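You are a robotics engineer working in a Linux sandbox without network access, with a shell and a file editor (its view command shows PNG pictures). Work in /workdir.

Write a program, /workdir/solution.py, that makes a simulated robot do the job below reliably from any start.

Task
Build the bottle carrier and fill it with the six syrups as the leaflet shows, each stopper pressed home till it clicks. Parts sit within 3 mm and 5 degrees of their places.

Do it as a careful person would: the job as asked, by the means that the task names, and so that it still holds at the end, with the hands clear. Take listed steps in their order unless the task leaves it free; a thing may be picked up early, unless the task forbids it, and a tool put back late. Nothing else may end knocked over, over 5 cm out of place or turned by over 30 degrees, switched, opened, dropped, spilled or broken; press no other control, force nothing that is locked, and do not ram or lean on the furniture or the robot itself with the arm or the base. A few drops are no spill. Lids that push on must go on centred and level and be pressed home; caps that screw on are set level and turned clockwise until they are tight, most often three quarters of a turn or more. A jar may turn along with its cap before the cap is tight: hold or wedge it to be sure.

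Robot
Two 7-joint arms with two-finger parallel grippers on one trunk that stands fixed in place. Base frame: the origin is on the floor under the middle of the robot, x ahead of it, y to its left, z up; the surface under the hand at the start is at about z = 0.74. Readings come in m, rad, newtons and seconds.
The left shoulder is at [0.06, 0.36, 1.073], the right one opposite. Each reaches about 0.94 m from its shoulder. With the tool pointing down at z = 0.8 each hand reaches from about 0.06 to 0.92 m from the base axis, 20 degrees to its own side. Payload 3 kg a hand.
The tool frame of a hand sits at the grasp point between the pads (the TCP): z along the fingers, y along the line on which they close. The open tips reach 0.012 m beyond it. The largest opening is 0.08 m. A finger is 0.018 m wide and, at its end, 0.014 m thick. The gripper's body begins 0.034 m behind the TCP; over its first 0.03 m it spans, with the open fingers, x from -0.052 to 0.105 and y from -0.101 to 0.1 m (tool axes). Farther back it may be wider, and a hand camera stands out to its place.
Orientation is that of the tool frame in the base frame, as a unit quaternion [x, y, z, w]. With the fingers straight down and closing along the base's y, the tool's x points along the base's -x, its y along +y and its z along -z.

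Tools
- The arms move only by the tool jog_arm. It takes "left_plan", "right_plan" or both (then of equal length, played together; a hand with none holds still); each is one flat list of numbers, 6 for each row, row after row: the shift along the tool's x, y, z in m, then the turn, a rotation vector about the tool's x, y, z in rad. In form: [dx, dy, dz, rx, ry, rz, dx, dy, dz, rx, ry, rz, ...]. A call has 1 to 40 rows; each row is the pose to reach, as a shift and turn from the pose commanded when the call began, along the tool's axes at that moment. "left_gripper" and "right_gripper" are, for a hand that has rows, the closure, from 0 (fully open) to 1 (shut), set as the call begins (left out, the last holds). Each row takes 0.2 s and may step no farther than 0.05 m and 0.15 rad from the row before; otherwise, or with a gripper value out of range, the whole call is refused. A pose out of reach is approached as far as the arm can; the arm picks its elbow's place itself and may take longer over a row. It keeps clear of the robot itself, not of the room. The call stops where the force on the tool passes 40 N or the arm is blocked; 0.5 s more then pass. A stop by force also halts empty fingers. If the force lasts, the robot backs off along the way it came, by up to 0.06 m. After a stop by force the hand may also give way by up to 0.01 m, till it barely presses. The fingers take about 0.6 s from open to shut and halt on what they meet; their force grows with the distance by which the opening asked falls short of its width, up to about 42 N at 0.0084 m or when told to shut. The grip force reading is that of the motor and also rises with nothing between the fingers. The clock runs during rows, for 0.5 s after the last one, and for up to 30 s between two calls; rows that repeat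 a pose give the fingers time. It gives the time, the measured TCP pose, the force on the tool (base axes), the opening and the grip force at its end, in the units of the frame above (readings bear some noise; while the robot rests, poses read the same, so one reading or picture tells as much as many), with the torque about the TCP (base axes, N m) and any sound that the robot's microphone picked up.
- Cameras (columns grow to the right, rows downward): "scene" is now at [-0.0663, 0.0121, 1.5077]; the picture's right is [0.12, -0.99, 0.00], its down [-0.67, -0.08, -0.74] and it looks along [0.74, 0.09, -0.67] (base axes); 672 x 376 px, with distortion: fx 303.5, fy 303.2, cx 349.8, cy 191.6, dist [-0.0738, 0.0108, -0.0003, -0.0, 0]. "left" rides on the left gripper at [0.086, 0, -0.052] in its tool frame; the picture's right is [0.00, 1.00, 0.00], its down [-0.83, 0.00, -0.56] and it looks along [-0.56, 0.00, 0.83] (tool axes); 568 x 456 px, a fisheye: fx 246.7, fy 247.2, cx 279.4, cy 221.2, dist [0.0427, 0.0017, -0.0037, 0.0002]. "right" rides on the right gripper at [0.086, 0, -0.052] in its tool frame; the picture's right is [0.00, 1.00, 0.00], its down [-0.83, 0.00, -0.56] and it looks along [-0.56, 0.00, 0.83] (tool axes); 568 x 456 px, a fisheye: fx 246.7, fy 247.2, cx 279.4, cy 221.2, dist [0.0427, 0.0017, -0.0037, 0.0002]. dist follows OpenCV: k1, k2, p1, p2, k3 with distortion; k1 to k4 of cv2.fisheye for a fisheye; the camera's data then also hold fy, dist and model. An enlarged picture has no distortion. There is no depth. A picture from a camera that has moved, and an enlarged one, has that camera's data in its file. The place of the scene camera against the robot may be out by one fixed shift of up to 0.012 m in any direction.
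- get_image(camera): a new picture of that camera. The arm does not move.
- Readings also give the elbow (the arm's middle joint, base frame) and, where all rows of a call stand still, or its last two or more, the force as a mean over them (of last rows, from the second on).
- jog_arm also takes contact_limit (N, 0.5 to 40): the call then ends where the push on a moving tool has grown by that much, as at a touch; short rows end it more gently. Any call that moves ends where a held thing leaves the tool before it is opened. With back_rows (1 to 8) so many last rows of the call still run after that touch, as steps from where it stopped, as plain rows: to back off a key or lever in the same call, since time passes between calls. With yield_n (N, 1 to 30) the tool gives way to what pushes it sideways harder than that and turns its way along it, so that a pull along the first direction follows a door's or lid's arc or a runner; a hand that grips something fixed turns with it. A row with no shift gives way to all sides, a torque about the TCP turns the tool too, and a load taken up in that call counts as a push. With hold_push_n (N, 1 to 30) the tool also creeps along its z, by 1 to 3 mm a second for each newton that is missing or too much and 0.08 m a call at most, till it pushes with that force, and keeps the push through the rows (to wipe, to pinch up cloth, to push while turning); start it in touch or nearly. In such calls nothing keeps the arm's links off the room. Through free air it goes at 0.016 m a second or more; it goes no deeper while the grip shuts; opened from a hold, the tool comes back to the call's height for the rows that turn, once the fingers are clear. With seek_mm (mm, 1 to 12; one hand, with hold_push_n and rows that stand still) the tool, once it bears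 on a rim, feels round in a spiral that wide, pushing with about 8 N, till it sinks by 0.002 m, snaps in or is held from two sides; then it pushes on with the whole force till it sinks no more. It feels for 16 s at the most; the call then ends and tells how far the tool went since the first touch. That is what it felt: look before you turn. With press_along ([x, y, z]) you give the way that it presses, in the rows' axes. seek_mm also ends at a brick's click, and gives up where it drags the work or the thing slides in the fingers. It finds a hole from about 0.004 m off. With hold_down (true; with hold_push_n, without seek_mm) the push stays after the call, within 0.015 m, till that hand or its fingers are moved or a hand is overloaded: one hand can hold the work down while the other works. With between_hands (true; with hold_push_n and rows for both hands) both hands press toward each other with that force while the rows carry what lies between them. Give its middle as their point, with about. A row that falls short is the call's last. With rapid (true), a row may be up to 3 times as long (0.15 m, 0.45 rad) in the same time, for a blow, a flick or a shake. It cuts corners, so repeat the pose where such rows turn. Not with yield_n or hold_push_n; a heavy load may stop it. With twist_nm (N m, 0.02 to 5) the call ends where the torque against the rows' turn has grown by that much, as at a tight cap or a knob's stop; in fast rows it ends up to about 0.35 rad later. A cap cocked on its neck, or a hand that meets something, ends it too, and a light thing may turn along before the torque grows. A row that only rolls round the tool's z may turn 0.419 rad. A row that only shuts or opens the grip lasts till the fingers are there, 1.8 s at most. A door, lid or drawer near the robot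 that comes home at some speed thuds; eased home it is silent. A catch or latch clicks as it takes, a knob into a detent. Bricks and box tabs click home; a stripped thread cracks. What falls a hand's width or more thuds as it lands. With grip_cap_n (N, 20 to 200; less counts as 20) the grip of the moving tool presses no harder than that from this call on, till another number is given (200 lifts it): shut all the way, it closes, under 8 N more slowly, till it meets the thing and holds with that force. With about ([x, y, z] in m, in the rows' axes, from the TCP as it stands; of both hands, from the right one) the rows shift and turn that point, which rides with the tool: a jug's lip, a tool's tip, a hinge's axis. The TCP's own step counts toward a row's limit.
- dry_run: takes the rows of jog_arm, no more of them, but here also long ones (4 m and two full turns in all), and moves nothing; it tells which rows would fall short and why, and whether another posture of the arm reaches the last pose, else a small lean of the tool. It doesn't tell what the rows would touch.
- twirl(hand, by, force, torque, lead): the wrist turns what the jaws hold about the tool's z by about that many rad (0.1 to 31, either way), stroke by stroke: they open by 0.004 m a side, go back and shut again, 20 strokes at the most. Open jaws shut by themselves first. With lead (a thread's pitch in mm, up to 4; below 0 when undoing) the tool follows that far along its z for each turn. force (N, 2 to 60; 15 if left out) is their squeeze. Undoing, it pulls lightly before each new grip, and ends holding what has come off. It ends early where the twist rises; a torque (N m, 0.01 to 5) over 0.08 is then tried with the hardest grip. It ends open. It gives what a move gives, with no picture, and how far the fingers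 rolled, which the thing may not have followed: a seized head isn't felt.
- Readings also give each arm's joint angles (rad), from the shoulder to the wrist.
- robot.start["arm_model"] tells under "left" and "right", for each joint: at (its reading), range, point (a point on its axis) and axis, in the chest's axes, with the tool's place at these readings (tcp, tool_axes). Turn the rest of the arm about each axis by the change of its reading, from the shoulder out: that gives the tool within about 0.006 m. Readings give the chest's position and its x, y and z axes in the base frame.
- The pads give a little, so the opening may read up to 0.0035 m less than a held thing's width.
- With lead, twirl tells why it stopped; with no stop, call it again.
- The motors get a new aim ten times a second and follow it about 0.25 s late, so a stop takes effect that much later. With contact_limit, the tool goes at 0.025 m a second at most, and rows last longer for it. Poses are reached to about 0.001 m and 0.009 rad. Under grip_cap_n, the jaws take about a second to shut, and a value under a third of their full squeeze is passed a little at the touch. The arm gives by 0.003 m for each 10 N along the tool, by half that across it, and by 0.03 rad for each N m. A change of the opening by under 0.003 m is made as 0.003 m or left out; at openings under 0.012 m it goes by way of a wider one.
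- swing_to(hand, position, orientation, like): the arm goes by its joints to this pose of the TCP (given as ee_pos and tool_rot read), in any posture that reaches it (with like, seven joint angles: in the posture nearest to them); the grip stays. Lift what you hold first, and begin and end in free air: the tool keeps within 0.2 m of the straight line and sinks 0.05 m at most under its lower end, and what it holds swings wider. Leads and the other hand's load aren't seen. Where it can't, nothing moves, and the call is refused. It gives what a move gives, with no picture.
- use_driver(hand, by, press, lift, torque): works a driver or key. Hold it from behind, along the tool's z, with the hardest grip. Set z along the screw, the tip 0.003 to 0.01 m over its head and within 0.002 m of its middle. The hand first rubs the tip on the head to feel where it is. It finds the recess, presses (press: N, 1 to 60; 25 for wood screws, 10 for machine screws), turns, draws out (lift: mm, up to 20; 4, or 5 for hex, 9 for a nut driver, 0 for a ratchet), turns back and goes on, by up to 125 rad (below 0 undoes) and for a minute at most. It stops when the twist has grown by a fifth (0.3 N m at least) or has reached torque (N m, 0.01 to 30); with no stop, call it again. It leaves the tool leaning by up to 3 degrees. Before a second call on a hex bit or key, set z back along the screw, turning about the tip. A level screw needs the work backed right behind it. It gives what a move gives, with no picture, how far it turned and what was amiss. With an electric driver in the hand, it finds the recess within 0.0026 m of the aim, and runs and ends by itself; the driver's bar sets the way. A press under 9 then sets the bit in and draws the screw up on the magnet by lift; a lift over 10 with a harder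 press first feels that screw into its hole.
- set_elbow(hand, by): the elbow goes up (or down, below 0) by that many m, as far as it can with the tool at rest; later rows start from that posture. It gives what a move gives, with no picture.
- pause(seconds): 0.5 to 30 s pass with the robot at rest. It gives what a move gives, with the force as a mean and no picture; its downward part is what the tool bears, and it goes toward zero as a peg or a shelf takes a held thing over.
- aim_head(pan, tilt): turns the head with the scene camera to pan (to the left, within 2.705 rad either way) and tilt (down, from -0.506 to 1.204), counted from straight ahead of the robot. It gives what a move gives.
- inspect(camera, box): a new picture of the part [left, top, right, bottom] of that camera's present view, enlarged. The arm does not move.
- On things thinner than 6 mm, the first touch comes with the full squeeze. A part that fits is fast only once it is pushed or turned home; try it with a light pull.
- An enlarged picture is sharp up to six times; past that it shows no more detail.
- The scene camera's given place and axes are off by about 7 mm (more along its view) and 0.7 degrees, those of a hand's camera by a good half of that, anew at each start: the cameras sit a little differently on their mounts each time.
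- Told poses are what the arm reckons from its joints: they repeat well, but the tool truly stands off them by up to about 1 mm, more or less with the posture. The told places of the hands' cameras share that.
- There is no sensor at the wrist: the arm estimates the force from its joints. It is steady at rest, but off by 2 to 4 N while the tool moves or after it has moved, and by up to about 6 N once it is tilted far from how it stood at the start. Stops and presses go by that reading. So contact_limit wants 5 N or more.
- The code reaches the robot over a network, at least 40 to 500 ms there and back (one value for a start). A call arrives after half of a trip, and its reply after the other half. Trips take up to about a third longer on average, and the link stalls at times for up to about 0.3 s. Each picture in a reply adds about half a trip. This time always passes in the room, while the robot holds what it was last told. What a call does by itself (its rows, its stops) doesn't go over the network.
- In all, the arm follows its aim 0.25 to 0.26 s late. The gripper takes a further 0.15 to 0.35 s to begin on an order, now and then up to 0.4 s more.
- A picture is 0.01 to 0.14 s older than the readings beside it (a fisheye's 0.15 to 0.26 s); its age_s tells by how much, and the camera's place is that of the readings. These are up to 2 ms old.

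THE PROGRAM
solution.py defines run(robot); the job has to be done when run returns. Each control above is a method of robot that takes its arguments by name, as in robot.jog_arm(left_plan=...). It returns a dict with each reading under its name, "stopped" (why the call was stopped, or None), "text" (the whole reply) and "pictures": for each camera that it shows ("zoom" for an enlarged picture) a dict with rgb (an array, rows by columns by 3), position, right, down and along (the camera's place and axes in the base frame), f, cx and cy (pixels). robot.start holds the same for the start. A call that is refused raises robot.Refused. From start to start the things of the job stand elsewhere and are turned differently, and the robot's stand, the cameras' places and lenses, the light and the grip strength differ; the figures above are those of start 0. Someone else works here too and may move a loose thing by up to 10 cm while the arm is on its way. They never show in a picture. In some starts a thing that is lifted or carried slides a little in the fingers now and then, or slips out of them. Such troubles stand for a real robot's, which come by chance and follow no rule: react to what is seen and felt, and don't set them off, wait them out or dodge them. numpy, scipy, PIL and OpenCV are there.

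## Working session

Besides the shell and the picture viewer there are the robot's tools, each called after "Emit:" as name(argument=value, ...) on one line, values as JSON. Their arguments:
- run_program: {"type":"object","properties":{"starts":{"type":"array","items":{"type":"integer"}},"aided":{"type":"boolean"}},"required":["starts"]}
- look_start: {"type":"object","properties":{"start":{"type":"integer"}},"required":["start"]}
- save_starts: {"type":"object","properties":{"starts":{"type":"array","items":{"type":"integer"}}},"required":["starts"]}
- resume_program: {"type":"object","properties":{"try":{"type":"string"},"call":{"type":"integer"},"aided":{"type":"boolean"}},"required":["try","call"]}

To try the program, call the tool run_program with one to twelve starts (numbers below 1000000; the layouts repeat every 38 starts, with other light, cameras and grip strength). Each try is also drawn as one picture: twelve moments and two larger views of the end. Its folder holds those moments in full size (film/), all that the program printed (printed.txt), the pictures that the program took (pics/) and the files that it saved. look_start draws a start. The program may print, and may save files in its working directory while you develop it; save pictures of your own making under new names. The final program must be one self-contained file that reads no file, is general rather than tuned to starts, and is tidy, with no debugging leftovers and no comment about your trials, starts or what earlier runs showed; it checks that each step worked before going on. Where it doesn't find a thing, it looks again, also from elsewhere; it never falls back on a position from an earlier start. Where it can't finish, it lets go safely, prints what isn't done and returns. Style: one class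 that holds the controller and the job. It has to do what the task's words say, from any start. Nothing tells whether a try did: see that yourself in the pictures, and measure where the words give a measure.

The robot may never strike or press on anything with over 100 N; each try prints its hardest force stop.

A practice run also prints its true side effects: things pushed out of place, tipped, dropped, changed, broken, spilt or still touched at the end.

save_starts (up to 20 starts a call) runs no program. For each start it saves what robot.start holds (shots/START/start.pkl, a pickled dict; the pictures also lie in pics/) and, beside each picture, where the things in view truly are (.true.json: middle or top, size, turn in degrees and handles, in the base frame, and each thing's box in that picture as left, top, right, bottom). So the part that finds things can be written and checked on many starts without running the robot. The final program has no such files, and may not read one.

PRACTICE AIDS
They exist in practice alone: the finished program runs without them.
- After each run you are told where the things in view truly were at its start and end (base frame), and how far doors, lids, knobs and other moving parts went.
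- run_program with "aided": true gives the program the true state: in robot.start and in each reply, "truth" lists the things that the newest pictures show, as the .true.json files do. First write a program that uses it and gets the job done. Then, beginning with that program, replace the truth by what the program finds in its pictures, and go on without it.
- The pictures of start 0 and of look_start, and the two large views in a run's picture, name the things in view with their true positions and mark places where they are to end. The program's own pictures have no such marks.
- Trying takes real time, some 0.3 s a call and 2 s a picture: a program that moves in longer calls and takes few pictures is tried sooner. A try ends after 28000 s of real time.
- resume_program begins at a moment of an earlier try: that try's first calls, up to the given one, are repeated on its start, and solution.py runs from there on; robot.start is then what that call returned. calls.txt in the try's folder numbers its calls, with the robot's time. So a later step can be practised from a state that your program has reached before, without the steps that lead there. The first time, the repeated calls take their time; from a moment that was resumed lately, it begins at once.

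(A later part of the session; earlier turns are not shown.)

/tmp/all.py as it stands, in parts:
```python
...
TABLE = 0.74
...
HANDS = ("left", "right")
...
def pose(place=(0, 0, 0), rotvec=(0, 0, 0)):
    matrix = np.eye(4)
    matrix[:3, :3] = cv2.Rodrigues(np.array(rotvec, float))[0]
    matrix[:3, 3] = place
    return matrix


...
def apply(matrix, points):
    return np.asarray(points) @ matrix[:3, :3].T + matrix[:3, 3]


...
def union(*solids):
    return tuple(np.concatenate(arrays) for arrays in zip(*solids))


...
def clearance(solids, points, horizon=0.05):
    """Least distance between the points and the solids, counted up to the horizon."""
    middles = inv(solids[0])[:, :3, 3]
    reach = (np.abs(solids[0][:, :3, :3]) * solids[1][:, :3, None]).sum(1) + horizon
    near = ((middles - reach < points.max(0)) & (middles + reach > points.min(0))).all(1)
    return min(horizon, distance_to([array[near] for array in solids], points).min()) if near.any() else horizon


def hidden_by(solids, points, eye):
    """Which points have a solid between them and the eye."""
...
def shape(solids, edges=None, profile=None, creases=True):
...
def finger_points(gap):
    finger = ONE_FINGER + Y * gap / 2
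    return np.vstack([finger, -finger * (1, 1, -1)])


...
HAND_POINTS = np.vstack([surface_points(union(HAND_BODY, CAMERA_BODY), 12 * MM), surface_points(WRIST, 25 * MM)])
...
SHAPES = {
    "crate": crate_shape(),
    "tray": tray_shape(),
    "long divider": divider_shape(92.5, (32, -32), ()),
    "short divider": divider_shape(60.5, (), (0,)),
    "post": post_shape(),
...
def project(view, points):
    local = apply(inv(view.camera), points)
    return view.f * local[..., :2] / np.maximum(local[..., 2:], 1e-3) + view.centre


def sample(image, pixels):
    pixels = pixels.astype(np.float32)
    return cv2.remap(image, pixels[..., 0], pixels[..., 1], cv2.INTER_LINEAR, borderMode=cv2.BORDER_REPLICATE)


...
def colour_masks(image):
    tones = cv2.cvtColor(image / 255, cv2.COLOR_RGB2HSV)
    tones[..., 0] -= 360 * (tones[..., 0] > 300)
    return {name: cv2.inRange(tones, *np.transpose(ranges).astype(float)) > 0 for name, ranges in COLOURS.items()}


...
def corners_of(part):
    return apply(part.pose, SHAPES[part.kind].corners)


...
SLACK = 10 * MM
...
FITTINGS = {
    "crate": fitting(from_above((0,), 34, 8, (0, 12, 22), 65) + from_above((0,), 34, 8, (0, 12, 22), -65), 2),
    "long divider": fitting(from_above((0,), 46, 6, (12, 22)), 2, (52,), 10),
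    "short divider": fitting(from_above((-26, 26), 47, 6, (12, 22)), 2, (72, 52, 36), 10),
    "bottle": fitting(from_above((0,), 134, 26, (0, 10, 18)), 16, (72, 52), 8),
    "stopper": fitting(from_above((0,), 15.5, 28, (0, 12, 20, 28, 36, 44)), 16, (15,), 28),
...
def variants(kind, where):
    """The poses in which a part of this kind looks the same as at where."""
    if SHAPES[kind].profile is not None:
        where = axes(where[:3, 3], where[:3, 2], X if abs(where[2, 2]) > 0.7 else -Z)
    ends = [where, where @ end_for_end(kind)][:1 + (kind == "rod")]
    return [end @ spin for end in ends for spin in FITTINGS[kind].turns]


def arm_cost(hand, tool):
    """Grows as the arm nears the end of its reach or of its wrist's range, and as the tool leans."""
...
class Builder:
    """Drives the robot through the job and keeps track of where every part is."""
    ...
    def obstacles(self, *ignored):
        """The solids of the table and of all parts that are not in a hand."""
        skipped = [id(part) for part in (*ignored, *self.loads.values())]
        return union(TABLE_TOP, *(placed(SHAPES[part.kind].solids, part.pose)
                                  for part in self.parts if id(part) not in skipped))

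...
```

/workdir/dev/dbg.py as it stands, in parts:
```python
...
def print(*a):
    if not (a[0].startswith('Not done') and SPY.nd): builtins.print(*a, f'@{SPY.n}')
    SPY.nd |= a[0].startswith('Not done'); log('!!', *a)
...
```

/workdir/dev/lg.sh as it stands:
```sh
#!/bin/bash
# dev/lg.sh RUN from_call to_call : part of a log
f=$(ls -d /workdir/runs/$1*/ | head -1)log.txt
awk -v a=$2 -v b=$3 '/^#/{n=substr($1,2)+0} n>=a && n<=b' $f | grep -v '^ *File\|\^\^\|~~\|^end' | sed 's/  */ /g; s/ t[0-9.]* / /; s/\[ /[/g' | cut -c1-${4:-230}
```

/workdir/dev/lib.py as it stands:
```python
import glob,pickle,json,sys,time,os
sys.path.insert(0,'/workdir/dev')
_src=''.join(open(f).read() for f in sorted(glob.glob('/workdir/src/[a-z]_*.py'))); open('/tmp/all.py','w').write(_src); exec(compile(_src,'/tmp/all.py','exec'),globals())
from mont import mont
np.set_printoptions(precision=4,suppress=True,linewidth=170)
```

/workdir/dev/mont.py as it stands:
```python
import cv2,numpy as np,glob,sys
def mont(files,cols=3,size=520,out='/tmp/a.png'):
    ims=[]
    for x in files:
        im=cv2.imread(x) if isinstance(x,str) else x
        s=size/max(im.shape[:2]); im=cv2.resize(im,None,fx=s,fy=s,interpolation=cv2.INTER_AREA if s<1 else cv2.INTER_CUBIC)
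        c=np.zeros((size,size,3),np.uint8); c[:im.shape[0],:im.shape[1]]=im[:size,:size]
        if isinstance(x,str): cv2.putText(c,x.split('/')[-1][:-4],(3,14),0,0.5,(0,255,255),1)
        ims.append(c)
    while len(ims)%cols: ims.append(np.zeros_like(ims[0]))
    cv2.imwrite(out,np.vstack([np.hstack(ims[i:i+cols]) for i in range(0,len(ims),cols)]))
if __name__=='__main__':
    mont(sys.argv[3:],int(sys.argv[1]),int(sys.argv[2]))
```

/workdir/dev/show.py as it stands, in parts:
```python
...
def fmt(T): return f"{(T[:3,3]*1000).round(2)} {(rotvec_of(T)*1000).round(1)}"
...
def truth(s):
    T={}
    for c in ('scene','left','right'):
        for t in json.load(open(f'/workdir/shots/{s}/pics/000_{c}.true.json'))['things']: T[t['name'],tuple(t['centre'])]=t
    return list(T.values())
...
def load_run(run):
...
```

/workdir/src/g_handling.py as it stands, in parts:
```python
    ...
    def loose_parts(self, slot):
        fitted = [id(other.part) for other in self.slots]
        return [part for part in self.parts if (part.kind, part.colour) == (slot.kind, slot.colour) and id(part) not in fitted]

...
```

```bash
cd /workdir && ls runs | tail; python3 dev/sm.py 19; ls runs/019_start10; cat runs/019_start10/printed.txt | head -50; cat dev/show.py; cat dev/fits.py
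```

```text
014_start6
015_start0
015_start6
016_start6
017_start6
018_start6
019_start0
019_start10
019_start15
019_start3
019_start0 | lo@55 | sh@85 | sh@116 | bo@147 | bo@174 | bo@196 | bo@219 | bo@241 | bo@263 | st@285 | st@309 t | st@331 t | st@353 h[0.69,-0.5,0,3.4,0,11,-0] | st@377 t | st@399 | po@425 e[0.4,-0.4,-1.6,-2,4,19] | po@451 H | pe@497 H | pe@542 t | ro@566 <<the rod is not where it was.>> | ro@603 <<the rod is not where it was.>> | ro@642 <<the rod is not where it was.>> | ro@679 <<the rod is not where it was.>> | ro@715 <<the rod is not where it was.>> | ro@753 <<the rod is not where it was.>> | ro@790 <<the rod is not where it was.>> | ro@828 <<the rod is not where it was.>>
019_start10 | lo@57 | sh@86 | sh@118 | bo@150 | bo@176 e[1.5,1.3,0.6,-1,-0,-0] | bo@197 | bo@219 | bo@241 | bo@264 | st@286 | st@310 t | st@332 | st@354 t | st@378 h[0.53,-0.8,0,-0.1,-1,19,-0] e[-1,-0.2,-2.8,4,-12,0] | st@403 t t | po@425 H H | po@488 <<no post can be reached.>> | po@520 H t t | pe@583 H t | pe@630 | ro@655 e[0.1,-0,11.7,-1,-1,-0] P
019_start15 | lo@55 | sh@85 | sh@116 t | bo@147 e[0,2.2,0.2,-1,-1,-0] | bo@173 | bo@195 | bo@217 | bo@239 | bo@261 | st@283 | st@305 t | st@327 | st@349 t | st@370 t | st@392 | po@415 H h[0.77,6.5,-0.1,-0.4,-2,-1,-2] H | po@477 H t t | pe@542 H | pe@592 | ro@617 <<the rod is not where it was.>> | ro@654 e[0.4,-0.3,10.6,-1,-1,-0] P
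019_start3 | lo@55 | sh@84 t | sh@117 | bo@150 | bo@175 | bo@196 | bo@217 | bo@239 | bo@263 e[-0.3,-1.5,-0.2,-0,-2,-0] | st@285 | st@307 t | st@328 t | st@350 t | st@372 t | st@401 t t | po@432 | po@458 H | pe@505 H | pe@554 t | ro@578 e[0.4,-0.2,11.7,0,0,-0] P e[0.5,-0.2,-2.1,-0,-1,-0]
calls.txt
film
film.png
log.txt
pics
printed.txt
solution.py
views.pkl
Trouble: no post can be reached. @488
from lib import *
def draw(view,items,others=()):
    im=np.clip(view.image,0,255).astype(np.uint8)[...,::-1].copy()
    for model,where,col in items:
        _,px,_=visible_edges(model,where,view,others)
        for u,v in px: cv2.circle(im,(int(round(u*16)),int(round(v*16))),14,col,-1,cv2.LINE_AA,4)
    return im
NONE=block((0,0),(0,0),(-90,-90))
def fmt(T): return f"{(T[:3,3]*1000).round(2)} {(rotvec_of(T)*1000).round(1)}"
def zoom_files(run): return sorted(glob.glob(f'/workdir/runs/{run}/pics/*_zoom.png'),key=lambda f:int(f.split('/')[-1].split('_')[0]))
def load_views(run,sel=None):
    d=pickle.load(open(f'/workdir/runs/{run}/views.pkl','rb')); out=[]; F=zoom_files(run)
    for i,(v,f) in enumerate(zip(d['views'],F)):
        if sel is None or i in sel: out.append(make_view(dict(v['picture'],rgb=cv2.imread(f)[...,::-1]),v['camera'],v['hands']))
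    return out
def survey_views(s):
    vs=load_views(f'009_start{s}',range(4,10)); out=[]
    for grp in (vs[:3],vs[3:]):
        g=white_balance(grp)
        for v in grp:
            v.image=(v.image*g).astype(np.float32); v.least=max(2.2,3*np.percentile(np.abs(v.image[2:]-v.image[:-2]).max(2),35)); v.distances=edge_distances(v.image,v.least); v.g=g; out.append(v)
    return out
def at(kind,c,z,x): return axes(c,z,x)@pose(-SHAPES[kind].middle)
def true_pose(t):
    n=t['name']; a=np.radians(t['yaw']); e=np.array([np.cos(a),np.sin(a),0]); c=np.array(t['centre'])
    kind=next(k for k in ('crate','long divider','short divider','bottle','stopper','post','peg','rod') if k in n)
    if kind in('post','peg','rod'): return kind,at(kind,c,e,Z)
    if kind=='bottle': return kind,pose((c[0],c[1],t['foot_top_z'][0]))
    return kind,at(kind,c,Z,e)
def truth(s):
    T={}
    for c in ('scene','left','right'):
        for t in json.load(open(f'/workdir/shots/{s}/pics/000_{c}.true.json'))['things']: T[t['name'],tuple(t['centre'])]=t
    return list(T.values())
def bgr(v): return np.clip(v.image,0,255).astype(np.uint8)[...,::-1].copy()
def load_run(run):
    if '_' not in run: run=os.path.basename(sorted(glob.glob(f'/workdir/runs/{int(run):03d}_*'))[0])
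    d=pickle.load(open(f'/workdir/runs/{run}/views.pkl','rb')); F=zoom_files(run); F=F[len(F)-len(d['views']):]; memo={}
    def view(i):
        if i not in memo:
            v=d['views'][i]; memo[i]=make_view(dict(v['picture'],rgb=cv2.imread(F[i])[...,::-1]),v['camera'],v['hands'],v['gains'])
        return memo[i]
    return d,view
# python3 dev/fits.py RUN cols size fit[,fit..] ... : overlays of the logged fits (groups share views)
from show import *
d,view=load_run(sys.argv[1]); ims=[]
for grp in sys.argv[4:]:
    fs=[d['fits'][int(i)] for i in grp.split(',')]
    for i in fs[0]['views'][-2:]:
        v=view(i); im=bgr(v)
        for f,col in zip(fs,((255,0,255),(0,255,255),(0,0,255))):
            _,px,_=visible_edges(SHAPES[f['kind']],f['where'],v,[f['others']] if f['others'] is not None else [])
            for a,b in px: cv2.circle(im,(int(round(a*16)),int(round(b*16))),16,col,-1,cv2.LINE_AA,4)
        cv2.putText(im,f"{grp} v{i}",(3,16),0,0.6,(255,255,0),1); ims.append(im)
mont(ims,int(sys.argv[2]),int(sys.argv[3]))
```

```bash
cd /workdir && cat dev/fake.py; nproc
```

```text
# kinematic stand-in: runs the whole job on surveyed layouts without physics or vision
from arm import *
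import lib
class Robot:
    class Refused(Exception): pass
    def __init__(s):
        s.q={h:np.array(MODEL[h]['at']) for h in HANDS}; s.cmd={h:links(h,s.q[h])[2] for h in HANDS}; s.gap={h:.08 for h in HANDS}; s.t=0; s.n=0; s.ne=0; s.worst={}; s.tag=''
        s.start=dict(s.read(),pictures=None)
    def read(s):
        r=dict(stopped=None,heard='snap' if s.tag=='stopper' else None,text='')
        for h in HANDS:
            P,A,T=links(h,s.q[h]); r.update({h+'_ee_pos':T[:3,3],h+'_tool_rot':Rotation.from_matrix(T[:3,:3]).as_quat(),h+'_finger_gap':s.gap[h],h+'_force':[0,0,0],h+'_joint angles':list(s.q[h]),h+'_elbow':P[3]})
        return r
    def note(s,k,v):
        if v<s.worst.get(k,(9,))[0]: s.worst[k]=(v,s.tag+str(s.idx))
    def jog_arm(s,**k):
        for h in HANDS:
            if h+'_plan' not in k: continue
            if h+'_gripper' in k: s.gap[h]=max((1-k[h+'_gripper'])*.08,s.width if k[h+'_gripper']==1 else 0)
            base=s.cmd[h]; rows=np.reshape(k[h+'_plan'],(-1,6)); s.t+=.2*len(rows)+.6; s.n+=1; assert len(rows)<=40
            for r in rows:
                G=base@pose(r[:3],r[3:]); d=inv(s.cmd[h])@G; assert norm(d[:3,3])<=.05 and norm(rotvec_of(d))<=.15,d
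                far=norm(d[:3,3])>.003 or norm(rotvec_of(d))>.01
                s.cmd[h]=G; s.q[h]=goto(h,s.q[h],G); R=np.array(MODEL[h]['range'])
                if not far: continue
                m=np.minimum(s.q[h]-R[:,0],R[:,1]-s.q[h])
                for j in range(7): s.note(f'q{j+1}',m[j])
                parts=[p for p in s.b.parts if not any(p is l for l in s.b.loads.values()) and p.kind!='tray']
                s.note('fore',distance_to(forearm(h,s.q[h]),np.vstack([apply(p.pose,SHAPES[p.kind].points[::2]) for p in parts])).min())
                s.note('hand',clearance(s.b.obstacles(),apply(G,HAND_POINTS)))
                sw=swivel(h,s.q[h]); s.note('sw-',sw/100); s.note('sw+',-sw/100)
        return s.read()
    def swing_to(s,hand,position,orientation,like):
        G=pose(position,Rotation.from_quat(orientation).as_rotvec()); q=np.array(like)
        q=follow(hand,q,G); s.q[hand]=q; s.cmd[hand]=G; return s.read()
    def set_elbow(s,hand,by):
        G=s.cmd[hand]; z=links(hand,s.q[hand])[0][3][2]+by; sg=np.sign(swivel(hand,s.q[hand]))
        sw=min(np.arange(0,2,.02),key=lambda a:abs(arm_posture(hand,G,sg*a)[0][2]-z)); s.q[hand]=set_swivel(hand,s.q[hand],sg*np.degrees(sw)); s.t+=2; s.n+=1; s.ne+=1; return s.read()
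class B(Builder):
    def look(s,*a): return None
    def sight(s,*a): return True
    def sight_load(s,*a): return True
    def close_on(s,hand,part,held): s.robot.width=held.width; Builder.close_on(s,hand,part,held)
    def pick(s,p): s.robot.out.append(f"{p.part.kind[:2]}{p.cost:.1f}/{np.degrees(p.held.slope):.0f}"+(f'k{p.skew}' if p.skew else '')); Builder.pick(s,p)
    def side_view(s,p): return None
    def sight_rod(s,*a): return True
    def press(s,slot,part,held,beyond): s.robot.width=0; Builder.press(s,slot,part,held,beyond); part.pose=s.matching(slot,part.pose)
lib.fit=lambda m,g,*a,**k:(g,1.0); lib.log=lambda *a:0; lib.fmt=fmt
def play(parts,verbose=True):
    r=Robot(); b=B(r); r.b=b; r.out=[]; r.idx=0; b.parts=parts; b.crate=b.parts[0]; t0=time.time()
    try:
        b.empty_hands(); b.park('left'); b.park('right'); r.worst={}; b.place_crate()
        for r.idx,sl in enumerate(b.slots): r.tag=sl.kind; b.fill(sl)
    except Mishap as m: r.out.append(f'XXX {m}')
    print(*r.out,f'{r.t:.0f}s/{r.n}/e{r.ne}/{time.time()-t0:.0f}s'); print('    ',*[f'{k}:{v*(1000 if k in("fore","hand") else 100):.0f}@{t}' for k,(v,t) in r.worst.items() if k[0]!='q' or v<.25])
if __name__=='__main__':
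  for s in map(int,sys.argv[1:]):
    parts=pickle.load(open(f'/workdir/dev/parts{s}.pkl','rb'))
    for p in parts: p.pose=shift(z=max(0.0,TABLE-apply(p.pose,SHAPES[p.kind].points)[:,2].min()))@p.pose
    print(s,end=' '); play(parts)
2
```

```bash
cd /workdir && dev/lg.sh 019_start0 560 605 200 | head -50; dev/lg.sh 019_start10 425 525 170 | grep -v '^#' | head -60
```

```text
#561 r n1 [0.6458 -0.016 0.7893] F[-1.2 0.4 1.6] g16.1/41.7 
#562 r n28 [0.6448 0.0076 0.7899] F[-1.3 -1.7 0.0] g16.1/41.7 {'cl': 7} stopped in row 27 (right hand): TOUCH
#563 r n5 [0.6448 0.0076 0.7898] F[-1.5 -0.6 0.4] g26.2/0.0 {'g': 0.67}
#564 r n4 [0.6449 -0.0086 0.8203] F[-0.6 0.3 -0.3] g26.2/0.0 
 fit259 crate 0.87 d[-0.3 -0.5 0.1][-1. -1. -1.]
 fit261 peg 0.76 d[0.2 -0.1 0.1][1. -0. -0.]
error True [-0.4 -0.1 0.3][6. 0. -0.]
== fill @566 rod
== pick @566 right rod cost 0.03 slope 16 [-0. 0. 238.] [0.66 -0.12 0.76 0. -0.28 0.01] stretch 0.521
#567 r n20 [0.6579 -0.122 0.8137] F[0.7 -0.4 1.1] g36.0/0.0 {'g': 0.55}
#568 r n7 [0.6563 -0.1225 1.0898] F[0.6 0.4 0.4] g36.0/0.2 
#569 r swing_to 0.000 -> swivel 50 [0.6563, -0.1216, 1.0903] q[-0.831, 0.798, 1.566, 1.841, -1.054, 1.213, 0.988] 
#570 r n8 [0.6557 -0.1222 0.8127] F[-0.1 -0.2 1.4] g36.0/0.1 
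 fit263 rod 0.92 d[0.1 0.1 -0.8][-0. 3. -1.]
!! Trouble: the rod is not where it was.
#572 r n7 [0.6566 -0.1223 1.0801] F[0.7 0.4 0.1] g36.0/0.0 
== survey @572
#573 r n10 [0.52 -0.4805 1.1004] F[0.0 -0.6 0.1] g36.0/0.0 
#574 r set_elbow 0.080 -> swivel 42 [0.5199, -0.4801, 1.1004] q[-2.039, 0.698, 2.002, 2.211, -0.646, 1.33, 0.25] 
#575 r n2 [0.52 -0.4802 1.1004] F[0.4 0.2 0.9] g36.0/0.1 
#576 l n26 [0.6434 0.2124 1.1003] F[1.0 3.1 0.1] g80.1/0.1 {'g': 0.0}
#577 l n6 [0.6715 0.1504 1.0995] F[0.7 4.1 -0.8] g80.1/0.0 {'g': 0.0}
#578 l set_elbow 0.044 -> swivel 46 [0.6711, 0.1507, 1.0994] q[-0.871, 0.723, 1.524, 1.822, -0.969, 1.173, -2.232] 
#579 l n2 [0.6702 0.1504 1.1008] F[0.9 3.5 -1.2] g80.1/0.1 
#581 l n5 [0.6709 0.3496 1.1003] F[1.1 1.7 0.4] g80.1/0.1 {'g': 0.0}
#582 l set_elbow 0.025 -> swivel 45 [0.6707, 0.35, 1.0999] q[-1.381, 0.712, 1.648, 1.977, -0.892, 1.072, -2.569] 
#583 l n2 [0.6697 0.3501 1.1001] F[1.4 2.0 0.3] g80.1/0.2 
#585 l n5 [0.6695 0.5499 1.1008] F[1.2 1.9 1.3] g80.1/0.0 {'g': 0.0}
#586 l set_elbow 0.027 -> swivel 44 [0.6696, 0.5494, 1.1003] q[-1.593, 0.695, 1.529, 1.876, -0.77, 1.033, -2.974] 
#587 l n2 [0.6707 0.5502 1.1] F[1.3 2.7 1.8] g80.1/0.1 
#589 l n26 [0.548 0.4941 1.0999] F[0.2 2.8 0.1] g80.1/0.0 
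#590 l n6 [0.5198 0.4809 1.1004] F[2.2 1.3 0.1] g80.1/0.1 
#591 l set_elbow -0.049 -> swivel 42 [0.5203, 0.4811, 1.0997] q[-2.042, 0.696, 2.004, 2.215, -0.649, 1.325, 0.248] 
#592 l n2 [0.5198 0.4794 1.0998] F[0.7 3.0 0.0] g80.1/0.0 
#593 r n26 [0.6441 -0.0583 1.0997] F[0.0 -1.2 -0.1] g80.1/0.1 {'g': 0.0}
#594 r n6 [0.6712 0.0394 1.1004] F[-0.4 0.5 0.1] g80.1/0.0 {'g': 0.0}
#595 r set_elbow 0.022 -> swivel 46 [0.6709, 0.0401, 1.1005] q[-0.209, 0.801, 1.234, 1.408, -1.0, 1.304, -2.082] 
#596 r n2 [0.6705 0.0395 1.1003] F[1.1 0.0 0.5] g80.1/0.0 
#598 r n6 [0.67 -0.1807 1.1004] F[0.9 -0.4 -0.2] g80.1/0.2 {'g': 0.0}
#599 r n2 [0.6706 -0.1797 1.1004] F[0.5 0.1 0.1] g80.1/0.1 
#601 r n6 [0.6705 -0.3986 1.0996] F[0.4 1.7 0.3] g80.1/0.0 {'g': 0.0}
#602 r n2 [0.6698 -0.401 1.0996] F[-0.4 0.6 -0.8] g80.1/0.1 
 crate[645 147 771]0.80 tray[739 456 752]0.62 tray[739 -161 752]0.50 long [646 146 785]0.73 short[646 115 785]0.73 short[646 179 785]0.71 post[645 250 867]0.85 post[646 44 867]0.73 bottl[614 82 834]0.
== place_crate @603
== fill @603 rod
== pick @603 right rod cost 0.03 slope 16 [-0. 0. 238.] [0.66 -0.12 0.76 0. -0.28 0.01] stretch 0.521
#604 r n24 [0.659 -0.1712 0.8635] F[0.1 -0.1 0.5] g36.4/0.1 {'g': 0.55}
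#605 r n5 [0.657 -0.1224 0.8146] F[-0.4 -0.6 -0.3] g36.4/0.1 {'g': 0.55}
 fit214 post 0.94 d[1.5 -1.1 0.7][-16. -3. 1.]
== hand_over @436 right 
 fit216 post in hand 0.88 d[-0.6 -0.1 -0.6][-3. 0. -1.]
 fit217 post in hand 0.99 d[1.5 0.3 0. ][3. -5. -1.]
== hand_over @456 left 
 fit218 post in hand 0.90 d[0.3 -0. -0.5][1. -1. 1.]
 fit219 post in hand 0.92 d[-0.7 -0.2 -0.1][11. 3. -1.]
== insert @475 post 
 fit220 crate 0.89 d[-0.3 0.4 0. ][-3. -0. 2.]
 fit222 post in hand 0.86 d[-0.9 0.1 -0.2][2. -2. 1.]
 fit223 crate 0.92 d[0.5 0.2 0.1][-3. -0. 0.]
 fit225 post in hand 0.82 d[0. 0. 0.][0. 0. 0.]
 fit226 crate 0.94 d[-0.1 -0.1 -0. ][-0. -0. 0.]
 fit228 post 0.89 d[0.1 -0.4 0.4][-4. -2. -0.]
error True [0.7 -0.3 -0.8][1. 2. -2.]
== fill @488 post
!! Trouble: no post can be reached.
== survey @489
 crate[691 58 771]0.81 tray[781 373 752]0.59 tray[791 -256 752]0.57 long [692 58 785]0.72 short[691 91 785]0.70 short[691 26 785]0.67 post[710 -442 747]0.77 post[692 -44 
== place_crate @520
== fill @520 post
== pick @520 right post cost 4.40 slope 0 [-6.8 0. 60. ] [0.77 -0.45 0.75 -0.01 0. -0.1 ] stretch 0.638
 fit230 post 0.98 d[1.8 0.6 -0.8][6. -6. 3.]
```

```bash
cd /workdir && cat > dev/col2.py <<'E'
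from show import *
# HSV of dark-wood parts in all logged sight fits
for run in sys.argv[1:]:
    d,view=load_run(run); out={}
    for i,f in enumerate(d['fits']):
        if f['kind'] in('rod','peg','stopper') and f['pivot'] is None and f['share']>.45 and i%2:
            px=[]
            for vi in f['views']:
                v=view(vi); P=apply(f['where'],SHAPES[f['kind']].core); sp=project(v,P)
                seen=((sp>0)&(sp<v.image.shape[1::-1])).all(1)&~hidden_by(union(v.hands,f['others']),P,v.camera[:3,3])
                px.append(sample(v.image,sp[None])[0,seen])
            px=np.vstack(px)
            if len(px)<3: continue
            t=cv2.cvtColor(px[None]/255,cv2.COLOR_RGB2HSV)[0]; t[:,0]-=360*(t[:,0]>300)
            m=np.median(t,0); out.setdefault(f['kind'],[]).append(f"{m[0]:.0f}/{m[1]:.2f}/{m[2]:.2f}:{colour_masks(px[None])['dark wood'].mean():.1f}({f['share']:.2f})")
    for k,v in out.items(): print(run,k,*v[:14])
E
python3 dev/col2.py 019_start0 019_start3 019_start10 019_start15; python3 dev/fits.py 019_start0 1 600 263
```

```text
019_start0 stopper 23/0.33/0.37:0.7(0.62) 23/0.50/0.35:1.0(0.69) 22/0.44/0.40:1.0(0.59) 23/0.51/0.31:1.0(0.65) 24/0.59/0.28:1.0(0.62) 23/0.53/0.39:1.0(0.52) 25/0.62/0.26:1.0(0.63) 22/0.50/0.36:1.0(0.78) 25/0.65/0.24:1.0(0.60) 24/0.43/0.50:1.0(0.81) 24/0.67/0.32:1.0(0.69)
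019_start0 peg 26/0.65/0.38:1.0(0.82) 22/0.50/0.28:1.0(0.86) 27/0.63/0.30:1.0(0.92) 28/0.67/0.22:1.0(0.76)
019_start0 rod 48/0.22/0.79:0.1(0.92) 35/0.38/1.14:0.1(0.95) 35/0.38/1.03:0.2(0.93) 37/0.39/1.00:0.1(0.93) 35/0.38/1.02:0.1(0.93) 36/0.38/1.10:0.1(0.95) 34/0.37/0.96:0.2(0.93) 34/0.37/0.95:0.2(0.94)
019_start3 stopper 23/0.50/0.41:1.0(0.64) 22/0.63/0.22:1.0(0.67) 24/0.53/0.49:1.0(0.62) 22/0.66/0.26:1.0(0.69) 23/0.49/0.42:1.0(0.63) 22/0.61/0.23:1.0(0.76) 22/0.52/0.39:1.0(0.64) 22/0.64/0.22:1.0(0.79) 23/0.53/0.27:1.0(0.59) 22/0.60/0.34:1.0(0.81) 22/0.68/0.28:1.0(0.68) 22/0.68/0.27:1.0(0.62)
019_start3 peg 22/0.64/0.25:1.0(0.93) 20/0.68/0.23:1.0(0.95) 23/0.64/0.21:1.0(0.93) 24/0.68/0.19:1.0(0.94)
019_start3 rod 27/0.46/0.60:1.0(0.93)
019_start10 stopper 23/0.53/0.23:1.0(0.59) 23/0.55/0.25:1.0(0.79) 24/0.60/0.22:1.0(0.61) 23/0.58/0.19:1.0(0.68) 22/0.54/0.33:1.0(0.63) 23/0.53/0.23:1.0(0.69) 23/0.52/0.20:1.0(0.61) 23/0.57/0.19:1.0(0.76) 23/0.59/0.24:1.0(0.70) 23/0.59/0.21:1.0(0.62) 23/0.61/0.33:1.0(0.66) 25/0.47/0.52:1.0(0.68)
019_start10 peg 23/0.65/0.30:1.0(0.90) 24/0.63/0.23:1.0(0.85) 24/0.66/0.24:1.0(0.92) 24/0.71/0.24:1.0(0.94)
019_start10 rod 27/0.49/0.68:0.7(0.88)
019_start15 stopper 22/0.44/0.37:1.0(0.64) 22/0.52/0.29:1.0(0.74) 22/0.54/0.25:1.0(0.63) 22/0.54/0.27:1.0(0.79) 21/0.44/0.41:1.0(0.65) 22/0.50/0.30:1.0(0.76) 22/0.68/0.24:1.0(0.61) 22/0.56/0.37:1.0(0.79) 22/0.45/0.33:1.0(0.63) 22/0.53/0.40:1.0(0.78) 22/0.65/0.33:1.0(0.71) 22/0.59/0.34:1.0(0.65)
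019_start15 peg 24/0.59/0.40:1.0(0.89) 21/0.60/0.30:1.0(0.93) 23/0.58/0.29:1.0(0.90) 25/0.59/0.22:1.0(0.95)
019_start15 rod 33/0.22/0.68:0.2(0.90) 32/0.28/0.77:0.3(0.90)
```

View /tmp/a.png

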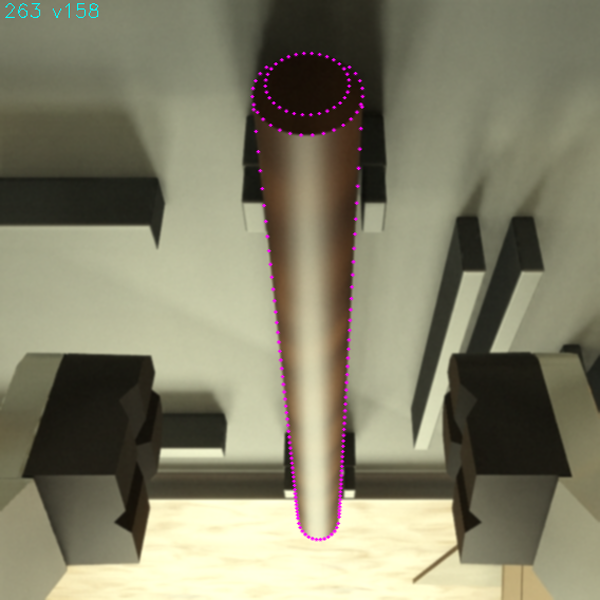

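```bash
cd /workdir && for a in "3 605 700" "10 680 800" "15 680 800"; do set -- $a; echo "=== $1"; dev/lg.sh 019_start$1 $2 $3 170 | tail -32; grep '^end \(post\|rod\)' runs/019_start$1/log.txt; done
```

```text
=== 3
 fit312 post 0.88 d[0.2 -0.9 0. ][-9. 1. 3.]
 fit314 post 0.93 d[-0.1 0.1 -0.1][1. 1. -0.]
 fit316 rod in hand 0.88 d[-0.1 0. 0.1][0. -0. 1.]
#616 r n1 [0.6363 -0.0263 0.9666] F[-0.4 0.5 -1.6] g14.8/38.2 
#617 r n17 [0.6357 -0.008 0.9662] F[0.4 0.8 -2.3] g14.8/38.0 {'cl': 7}
#618 r n5 [0.6357 -0.008 0.9662] F[0.3 1.0 -2.3] g24.8/0.0 {'g': 0.69}
#619 r n4 [0.6365 -0.0182 0.9998] F[-1.7 1.0 -1.1] g24.8/0.0 
== watch @619 left
 fit317 crate side 0.93 d[-2.5 0.1 1.6][-2. 4. -0.]
 fit318 post 0.93 d[1.1 -0.2 0.4][-26. -8. -1.]
 fit320 post 0.90 d[0.3 -0.4 -0.8][8. 7. 3.]
 fit322 rod 0.93 d[0.5 -0.3 -1.3][0. 0. 0.]
error True [0.4 -0.2 11.7][0. 0. -0.]
== press @620 rod rod 
#621 r n5 [0.6375 -0.0434 0.9954] F[-1.2 0.2 -1.6] g0.0/29.3 {'g': 1.0}
#622 r n9 [0.6375 -0.0356 0.9668] F[-0.3 0.3 -2.4] g0.0/29.6 {'cl': 8}
#623 r n11 [0.6372 -0.0171 0.9672] F[-1.1 -0.5 -2.6] g0.0/28.8 {'cl': 12}
#624 r n6 [0.638 -0.0448 1.0005] F[-1.0 0.5 -3.0] g0.0/29.6 
== watch @624 left
 fit323 crate side 0.92 d[-2.6 0.1 1.5][-2. 4. -0.]
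 fit324 post 0.91 d[-0.4 -0.4 -1.4][53. 12. 3.]
 fit326 post 0.91 d[0.3 -0.4 -0.3][2. 2. 1.]
 fit328 rod 0.92 d[0.3 -0.2 -10.7][-0. -1. 0.]
error True [0.5 -0.2 -2.1][-0. -1. -0.]
#626 l n1 [0.5134 0.3499 1.0794] F[0.7 -1.5 -0.9] g79.6/0.1 
#627 r n2 [0.6377 -0.0443 1.0804] F[-0.5 0.9 -1.7] g0.0/29.7 
#628 l n14 [0.5198 0.4802 1.1002] F[0.8 -1.0 -0.4] g79.6/0.0 
#629 l set_elbow -0.045 -> swivel 42 [0.5204, 0.4804, 1.0997] q[-2.044, 0.7, 2.004, 2.218, -0.649, 1.319, 0.255] 
#630 l n2 [0.5192 0.4795 1.0997] F[0.2 -0.8 -1.6] g79.6/0.1 
#631 r n17 [0.5217 -0.48 1.1002] F[-0.4 1.4 -2.4] g0.0/29.0 
#632 r set_elbow -0.026 -> swivel 41 [0.5217, -0.4802, 1.1004] q[-2.047, 0.684, 2.004, 2.213, -0.634, 1.314, 0.243] 
#633 r n2 [0.5198 -0.4804 1.1004] F[-1.9 1.4 -2.4] g0.0/29.3 
end post [104.3  0.8  7.8][ -14. -15. 3134.]
end post [-102.6  -0.3  7.3][ 6. -18. -9.]
end rod [125.1 -1. 225.4][-2221.  -9. 2218.]
=== 10
 fit317 post 0.87 d[-0.4 0.5 -0.1][-2. -3. -1.]
 fit319 post 0.93 d[0.1 -0.1 -0.6][9. 7. 1.]
 fit321 rod in hand 0.84 d[-0.2 -0. 0.1][-0. -2. -1.]
#689 r n1 [0.6942 -0.0828 0.967] F[-0.8 1.1 0.1] g14.6/44.0 
#690 r n18 [0.6939 -0.0629 0.9669] F[-1.9 -0.8 -1.1] g14.6/44.0 {'cl': 7}
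#691 r n5 [0.6939 -0.0629 0.9669] F[-1.7 -0.6 -0.9] g24.6/0.0 {'g': 0.69}
#692 r n4 [0.6944 -0.0734 1.0005] F[-0.9 -0.9 -3.2] g24.6/0.0 
== watch @692 left
 fit322 crate side 0.93 d[-2.6 0.6 1.1][-2. 0. 2.]
 fit323 post 0.95 d[-0.4 -1.1 -0.7][34. 3. -2.]
 fit325 post 0.96 d[0.3 -0.3 -0.3][2. 1. 3.]
 fit327 rod 0.90 d[-0. 0.1 2.7][-1. -1. -0.]
error True [0.1 -0. 11.7][-1. -1. -0.]
== press @693 rod rod 
#694 r n5 [0.6928 -0.1039 0.9948] F[-1.4 -0.6 -2.0] g0.0/33.7 {'g': 1.0}
#695 r n9 [0.6925 -0.0958 0.966] F[-1.4 -0.8 -1.5] g0.0/34.1 {'cl': 8}
#696 r n11 [0.6931 -0.0764 0.9658] F[0.1 -0.1 -1.1] g0.0/34.1 {'cl': 12}
#697 r n6 [0.6924 -0.1046 0.9996] F[-1.7 0.8 0.9] g0.0/34.0 
== watch @697 left
 fit328 crate side 0.94 d[-2.4 0.5 1.1][-2. 1. 2.]
 fit329 post 0.94 d[0.2 -0.6 -0.1][-1. -0. -1.]
 fit331 post 0.94 d[0.2 -0.2 -0.1][0. 0. -0.]
 fit333 rod 0.89 d[0.1 0. -10.1][-1. -1. 0.]
error True [0.2 -0.1 1.3][-1. -1. -0.]
#699 l n1 [0.5684 0.2918 1.0804] F[-0.7 -1.2 1.9] g79.8/0.1 
#700 r n3 [0.6924 -0.1052 1.0803] F[-0.9 0.4 -3.6] g0.0/34.7 
#701 l n14 [0.5192 0.4806 1.1004] F[0.1 -1.3 -0.7] g79.8/0.1 
#702 l set_elbow -0.034 -> swivel 40 [0.5196, 0.4804, 1.1] q[-2.068, 0.672, 2.018, 2.224, -0.625, 1.306, 0.234] 
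#703 l n2 [0.5196 0.4791 1.1001] F[-1.3 -0.3 0.1] g79.8/0.1 
#704 r n17 [0.5192 -0.4794 1.0995] F[-1.6 0.0 0.2] g0.0/33.7 
#705 r set_elbow -0.032 -> swivel 41 [0.519, -0.4799, 1.0994] q[-2.056, 0.688, 2.009, 2.22, -0.634, 1.314, 0.246] 
#706 r n2 [0.5203 -0.4796 1.0996] F[-1.6 1.7 -0.2] g0.0/33.9 
end post [102.3 -0.9  7.1][ -3. -10. 3138.]
end post [-102.3  0.7  7.6][ 8. -12. -14.]
end rod [122.2 -2.3 224.8][-2215.   4. 2223.]
=== 15
 fit316 post 0.83 d[0.1 -0.4 0. ][3. 0. -4.]
 fit318 post 0.91 d[0. -0.2 -0.4][6. 4. 1.]
 fit320 rod in hand 0.90 d[-0.2 -0. 0.1][1. 2. 3.]
#687 r n1 [0.6365 -0.1181 0.9664] F[0.1 0.1 -0.5] g14.6/41.7 
#688 r n18 [0.6366 -0.0986 0.9665] F[-1.6 -2.8 0.6] g14.6/41.7 {'cl': 7}
#689 r n5 [0.6366 -0.0987 0.9666] F[-1.5 -2.2 0.6] g24.6/0.1 {'g': 0.69}
#690 r n4 [0.636 -0.1083 1.0005] F[-0.6 -1.7 -0.5] g24.6/0.0 
== watch @690 left
 fit321 crate side 0.90 d[-1.5 0.3 0.9][0. 1. 3.]
 fit322 post 0.90 d[0.6 -0.6 -0.4][7. 3. -3.]
 fit324 post 0.91 d[0.3 -0.4 -0.4][2. 4. -1.]
 fit326 rod 0.95 d[0.3 -0.2 -0.1][-1. -1. -0.]
error True [0.4 -0.3 10.6][-1. -1. -0.]
== press @691 rod rod 
#692 r n5 [0.6383 -0.1354 0.9953] F[-0.7 -1.0 -0.1] g0.0/32.3 {'g': 1.0}
#693 r n9 [0.6381 -0.1272 0.9665] F[0.3 0.3 1.9] g0.0/32.6 {'cl': 8}
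#694 r n10 [0.6387 -0.1092 0.9663] F[-1.2 -1.4 -0.7] g0.0/32.1 {'cl': 12}
#695 r n6 [0.6387 -0.1364 0.9997] F[-0.3 0.5 -2.1] g0.0/32.5 
== watch @695 left
 fit327 crate side 0.90 d[-1.4 0.2 1. ][0. 2. 3.]
 fit328 post 0.95 d[0.1 -0.5 0.1][-2. -3. 1.]
 fit330 post 0.89 d[0.3 -0. -0.1][-5. -2. 2.]
 fit332 rod 0.90 d[0.2 -0.2 -9.7][-1. -1. 0.]
error True [0.4 -0.2 1. ][-1. -1. -0.]
#697 l n1 [0.5136 0.2597 1.0798] F[0.8 0.6 -1.5] g79.8/0.0 
#698 r n2 [0.6384 -0.1367 1.0804] F[-0.8 -0.8 -0.8] g0.0/32.3 
#699 l n14 [0.5201 0.4807 1.0998] F[0.1 -1.7 -0.2] g79.8/0.0 
#700 l set_elbow -0.033 -> swivel 41 [0.5199, 0.4809, 1.0993] q[-2.061, 0.675, 2.009, 2.218, -0.621, 1.309, 0.232] 
#701 l n2 [0.5199 0.4793 1.1] F[0.1 -0.2 -0.1] g79.8/0.0 
#702 r n17 [0.5202 -0.4804 1.0996] F[0.4 0.3 -0.7] g0.0/32.8 
#703 r set_elbow -0.028 -> swivel 44 [0.5204, -0.4802, 1.1004] q[-2.033, 0.707, 2.0, 2.213, -0.653, 1.33, 0.255] 
#704 r n2 [0.5204 -0.4801 1.0994] F[-1.3 0.4 -0.3] g0.0/32.6 
end post [102.1 -0.7  7.2][  -4.   7. -3138.]
end post [-104.9  -0.7  8. ][ 1. -3. -18.]
end rod [122.5 -1.5 224.7][-2215.   3. 2226.]
```

```bash
cd /workdir && cat dev/lib.py; cat > dev/t1.py <<'E'
from show import *
d,view=load_run('019_start10')
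for n in (488,520):
    st=d['states'][n]; b=Builder.__new__(Builder); vars(b).update(st)
    sl=[s for s in b.slots if not s.part][0]
    for p in b.loose_parts(sl):
        print(n,fmt(p.pose), p.pose[:3,:3].round(3).tolist(), corners_of(p)[:,2].round(4))
        around=b.obstacles()
        for hand in HANDS:
            for held in FITTINGS['post'].passes:
                if abs(held.slope)>0.01: continue
                for s in variants('post',p.pose):
                    T=s@held.pose
                    if T[2,2]>0: continue
                    if arm_cost(hand,T)<9: print(hand,held.pose[2,3],f"{arm_cost(hand,T):.2f} fing {1000*clearance(around, apply(T, finger_points(held.width + SLACK)), 0.004):.2f} table {1000*(apply(T, finger_points(held.width + SLACK))[:,2].min()-TABLE):.2f} body {1000*clearance(around, apply(T, HAND_POINTS), 0.015):.1f}")
    print([ (p.kind,fmt(p.pose)) for p in b.parts if p.kind=='tray'])
E
python3 dev/t1.py
```

```text
import glob,pickle,json,sys,time,os
sys.path.insert(0,'/workdir/dev')
_src=''.join(open(f).read() for f in sorted(glob.glob('/workdir/src/[a-z]_*.py'))); open('/tmp/all.py','w').write(_src); exec(compile(_src,'/tmp/all.py','exec'),globals())
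from mont import mont
np.set_printoptions(precision=4,suppress=True,linewidth=170)
488 [ 829.36 -451.97  746.  ] [-2164.9   105.8  2177.7] [[-0.006, -0.097, -0.995], [0.0, -0.995, 0.097], [-1.0, 0.0, 0.006]] [0.752  0.7534 0.74   0.7414 0.752  0.7534 0.74   0.7414]
right 0.12 0.00 fing -1.28 table 1.45 body 15.0
right 0.12 0.30 fing -1.28 table 1.45 body 15.0
right 0.14 0.00 fing -1.40 table 1.57 body 15.0
right 0.14 0.30 fing -1.40 table 1.57 body 15.0
right 0.1 0.00 fing -1.95 table 1.33 body 15.0
right 0.1 0.30 fing -1.95 table 1.33 body 15.0
right 0.16 0.00 fing -1.52 table 1.69 body 15.0
right 0.16 0.30 fing -1.52 table 1.69 body 15.0
right 0.08 0.00 fing -1.76 table 1.22 body 15.0
right 0.08 0.30 fing -1.76 table 1.22 body 15.0
right 0.06 0.00 fing 0.14 table 1.10 body 15.0
right 0.06 0.30 fing 0.14 table 1.10 body 15.0
[('tray', '[781.15 372.76 740.12] [-0.5  0.3 69.8]'), ('tray', '[ 790.73 -255.76  740.15] [-0.8  0.1 -1.7]')]
520 [ 829.53 -453.44  746.15] [-2169.7   111.9  2179.4] [[-0.005, -0.097, -0.995], [-0.006, -0.995, 0.097], [-1.0, 0.006, 0.004]] [0.752  0.753  0.74   0.741  0.7523 0.7533 0.7403 0.7413]
right 0.12 0.01 fing -1.67 table 1.14 body 15.0
right 0.12 0.31 fing -1.67 table 1.14 body 15.0
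right 0.14 0.01 fing -1.12 table 1.23 body 15.0
right 0.14 0.31 fing -1.12 table 1.23 body 15.0
right 0.1 0.01 fing -1.86 table 1.06 body 15.0
right 0.1 0.31 fing -1.86 table 1.06 body 15.0
right 0.16 0.01 fing -1.31 table 1.31 body 15.0
right 0.16 0.31 fing -1.31 table 1.31 body 15.0
right 0.08 0.01 fing -0.26 table 0.98 body 15.0
right 0.08 0.31 fing -0.26 table 0.98 body 15.0
right 0.06 0.01 fing 0.89 table 0.89 body 15.0
right 0.06 0.31 fing 0.89 table 0.89 body 15.0
[('tray', '[781.15 372.76 740.12] [-0.5  0.3 69.8]'), ('tray', '[ 790.73 -255.76  740.15] [-0.8  0.1 -1.7]')]
```

```bash
cd /workdir && ls shots; cat > dev/t2.py <<'E'
from show import *
for s in range(20):
    T=truth(s); tr=[t for t in T if 'tray' in t['name']]
    print(s,*[f"{t['name']} {np.round(np.array(t['centre'])*1000).astype(int)} {t['yaw']:.0f}" for t in T if 'post' in t['name'] or 'crate' in t['name'] or 'tray' in t['name'] or 'rod' in t['name']])
print(T[0])
E
python3 dev/t2.py
```

```text
0
1
10
11
12
13
14
15
16
17
18
19
2
3
4
5
6
7
8
9
0 carrier crate [800 142 770] 68 handle post [ 770 -184  762] 0 handle post [ 797 -290  762] 167 handle rod [ 770 -122  764] 0
1 carrier crate [711  13 770] 17 handle post [ 768 -329  762] 2 handle post [ 812 -418  762] -6 handle rod [ 766 -267  764] 2
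2 carrier crate [712 157 770] -158 handle post [ 768 -198  762] 3 handle post [ 779 -327  758] -19 handle rod [ 765 -135  764] 3
3 carrier crate [776 100 770] -165 handle post [ 751 -212  762] 1 handle post [ 787 -324  761] 166 handle rod [ 749 -150  764] 1
4 carrier crate [725  40 770] -163 handle post [ 762 -281  762] 4 handle post [ 835 -394  761] 23 handle rod [ 758 -219  764] 4
5 carrier crate [752  62 770] 16 handle post [ 770 -230  762] 0 handle post [ 777 -343  761] -4 handle rod [ 770 -168  764] 0
6 carrier crate [763  66 770] -148 handle post [ 817 -271  762] -3 handle post [ 865 -401  758] -7 handle rod [ 821 -209  764] -3
7 carrier crate [794  64 770] 19 handle post [ 810 -274  762] -3 handle post [ 805 -354  762] -3 handle rod [ 813 -212  764] -3
8 carrier crate [770  94 770] 20 handle post [ 766 -254  762] 3 handle post [ 729 -435  746] -179 handle rod [ 762 -192  764] 3
9 carrier crate [745 117 770] -12 handle post [ 824 -215  762] 2 handle post [ 819 -289  762] 180 handle rod [ 821 -152  764] 2
10 carrier crate [771  56 770] 112 handle post [ 820 -280  762] 0 handle post [ 711 -441  746] 175 handle rod [ 820 -218  764] 0
11 carrier crate [769  86 770] -19 handle post [ 778 -219  762] -1 handle post [ 749 -403  746] 172 handle rod [ 774 -147  764] -1
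12 carrier crate [782 106 770] 127 handle post [ 816 -226  762] -2 handle post [ 843 -347  760] -19 handle rod [ 818 -163  764] -2
13 carrier crate [797 153 770] -26 handle post [ 803 -167  762] -2 handle post [ 830 -273  762] 163 handle rod [ 805 -105  764] -2
14 carrier crate [782  97 770] -159 handle post [ 815 -209  762] 3 handle post [ 827 -380  755] -22 handle rod [ 812 -147  764] 3
15 carrier crate [739  -8 770] 19 handle post [ 760 -308  762] -2 handle post [ 792 -458  757] -51 handle rod [ 762 -246  764] -2
16 carrier crate [714 118 770] 96 handle post [ 770 -230  762] 0 handle post [ 763 -334  762] -170 handle rod [ 770 -168  764] 0
17 carrier crate [757  92 770] 165 handle post [ 768 -227  762] 3 handle post [ 813 -329  762] 12 handle rod [ 765 -165  764] 3
18 carrier crate [778  82 770] 162 handle post [ 760 -236  762] -3 handle post [ 758 -337  762] 170 handle rod [ 764 -174  764] -3
19 carrier crate [722 115 770] -118 handle post [ 770 -222  762] 1 handle post [ 767 -361  757] 25 handle rod [ 770 -159  764] 1
{'name': 'carrier crate', 'centre': [0.722, 0.115, 0.77], 'size': [0.236, 0.138, 0.06], 'yaw': -118.0, 'tilt': 0, 'foot_top_z': [0.74, 0.8], 'box': [327, 163, 461, 285]}
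```

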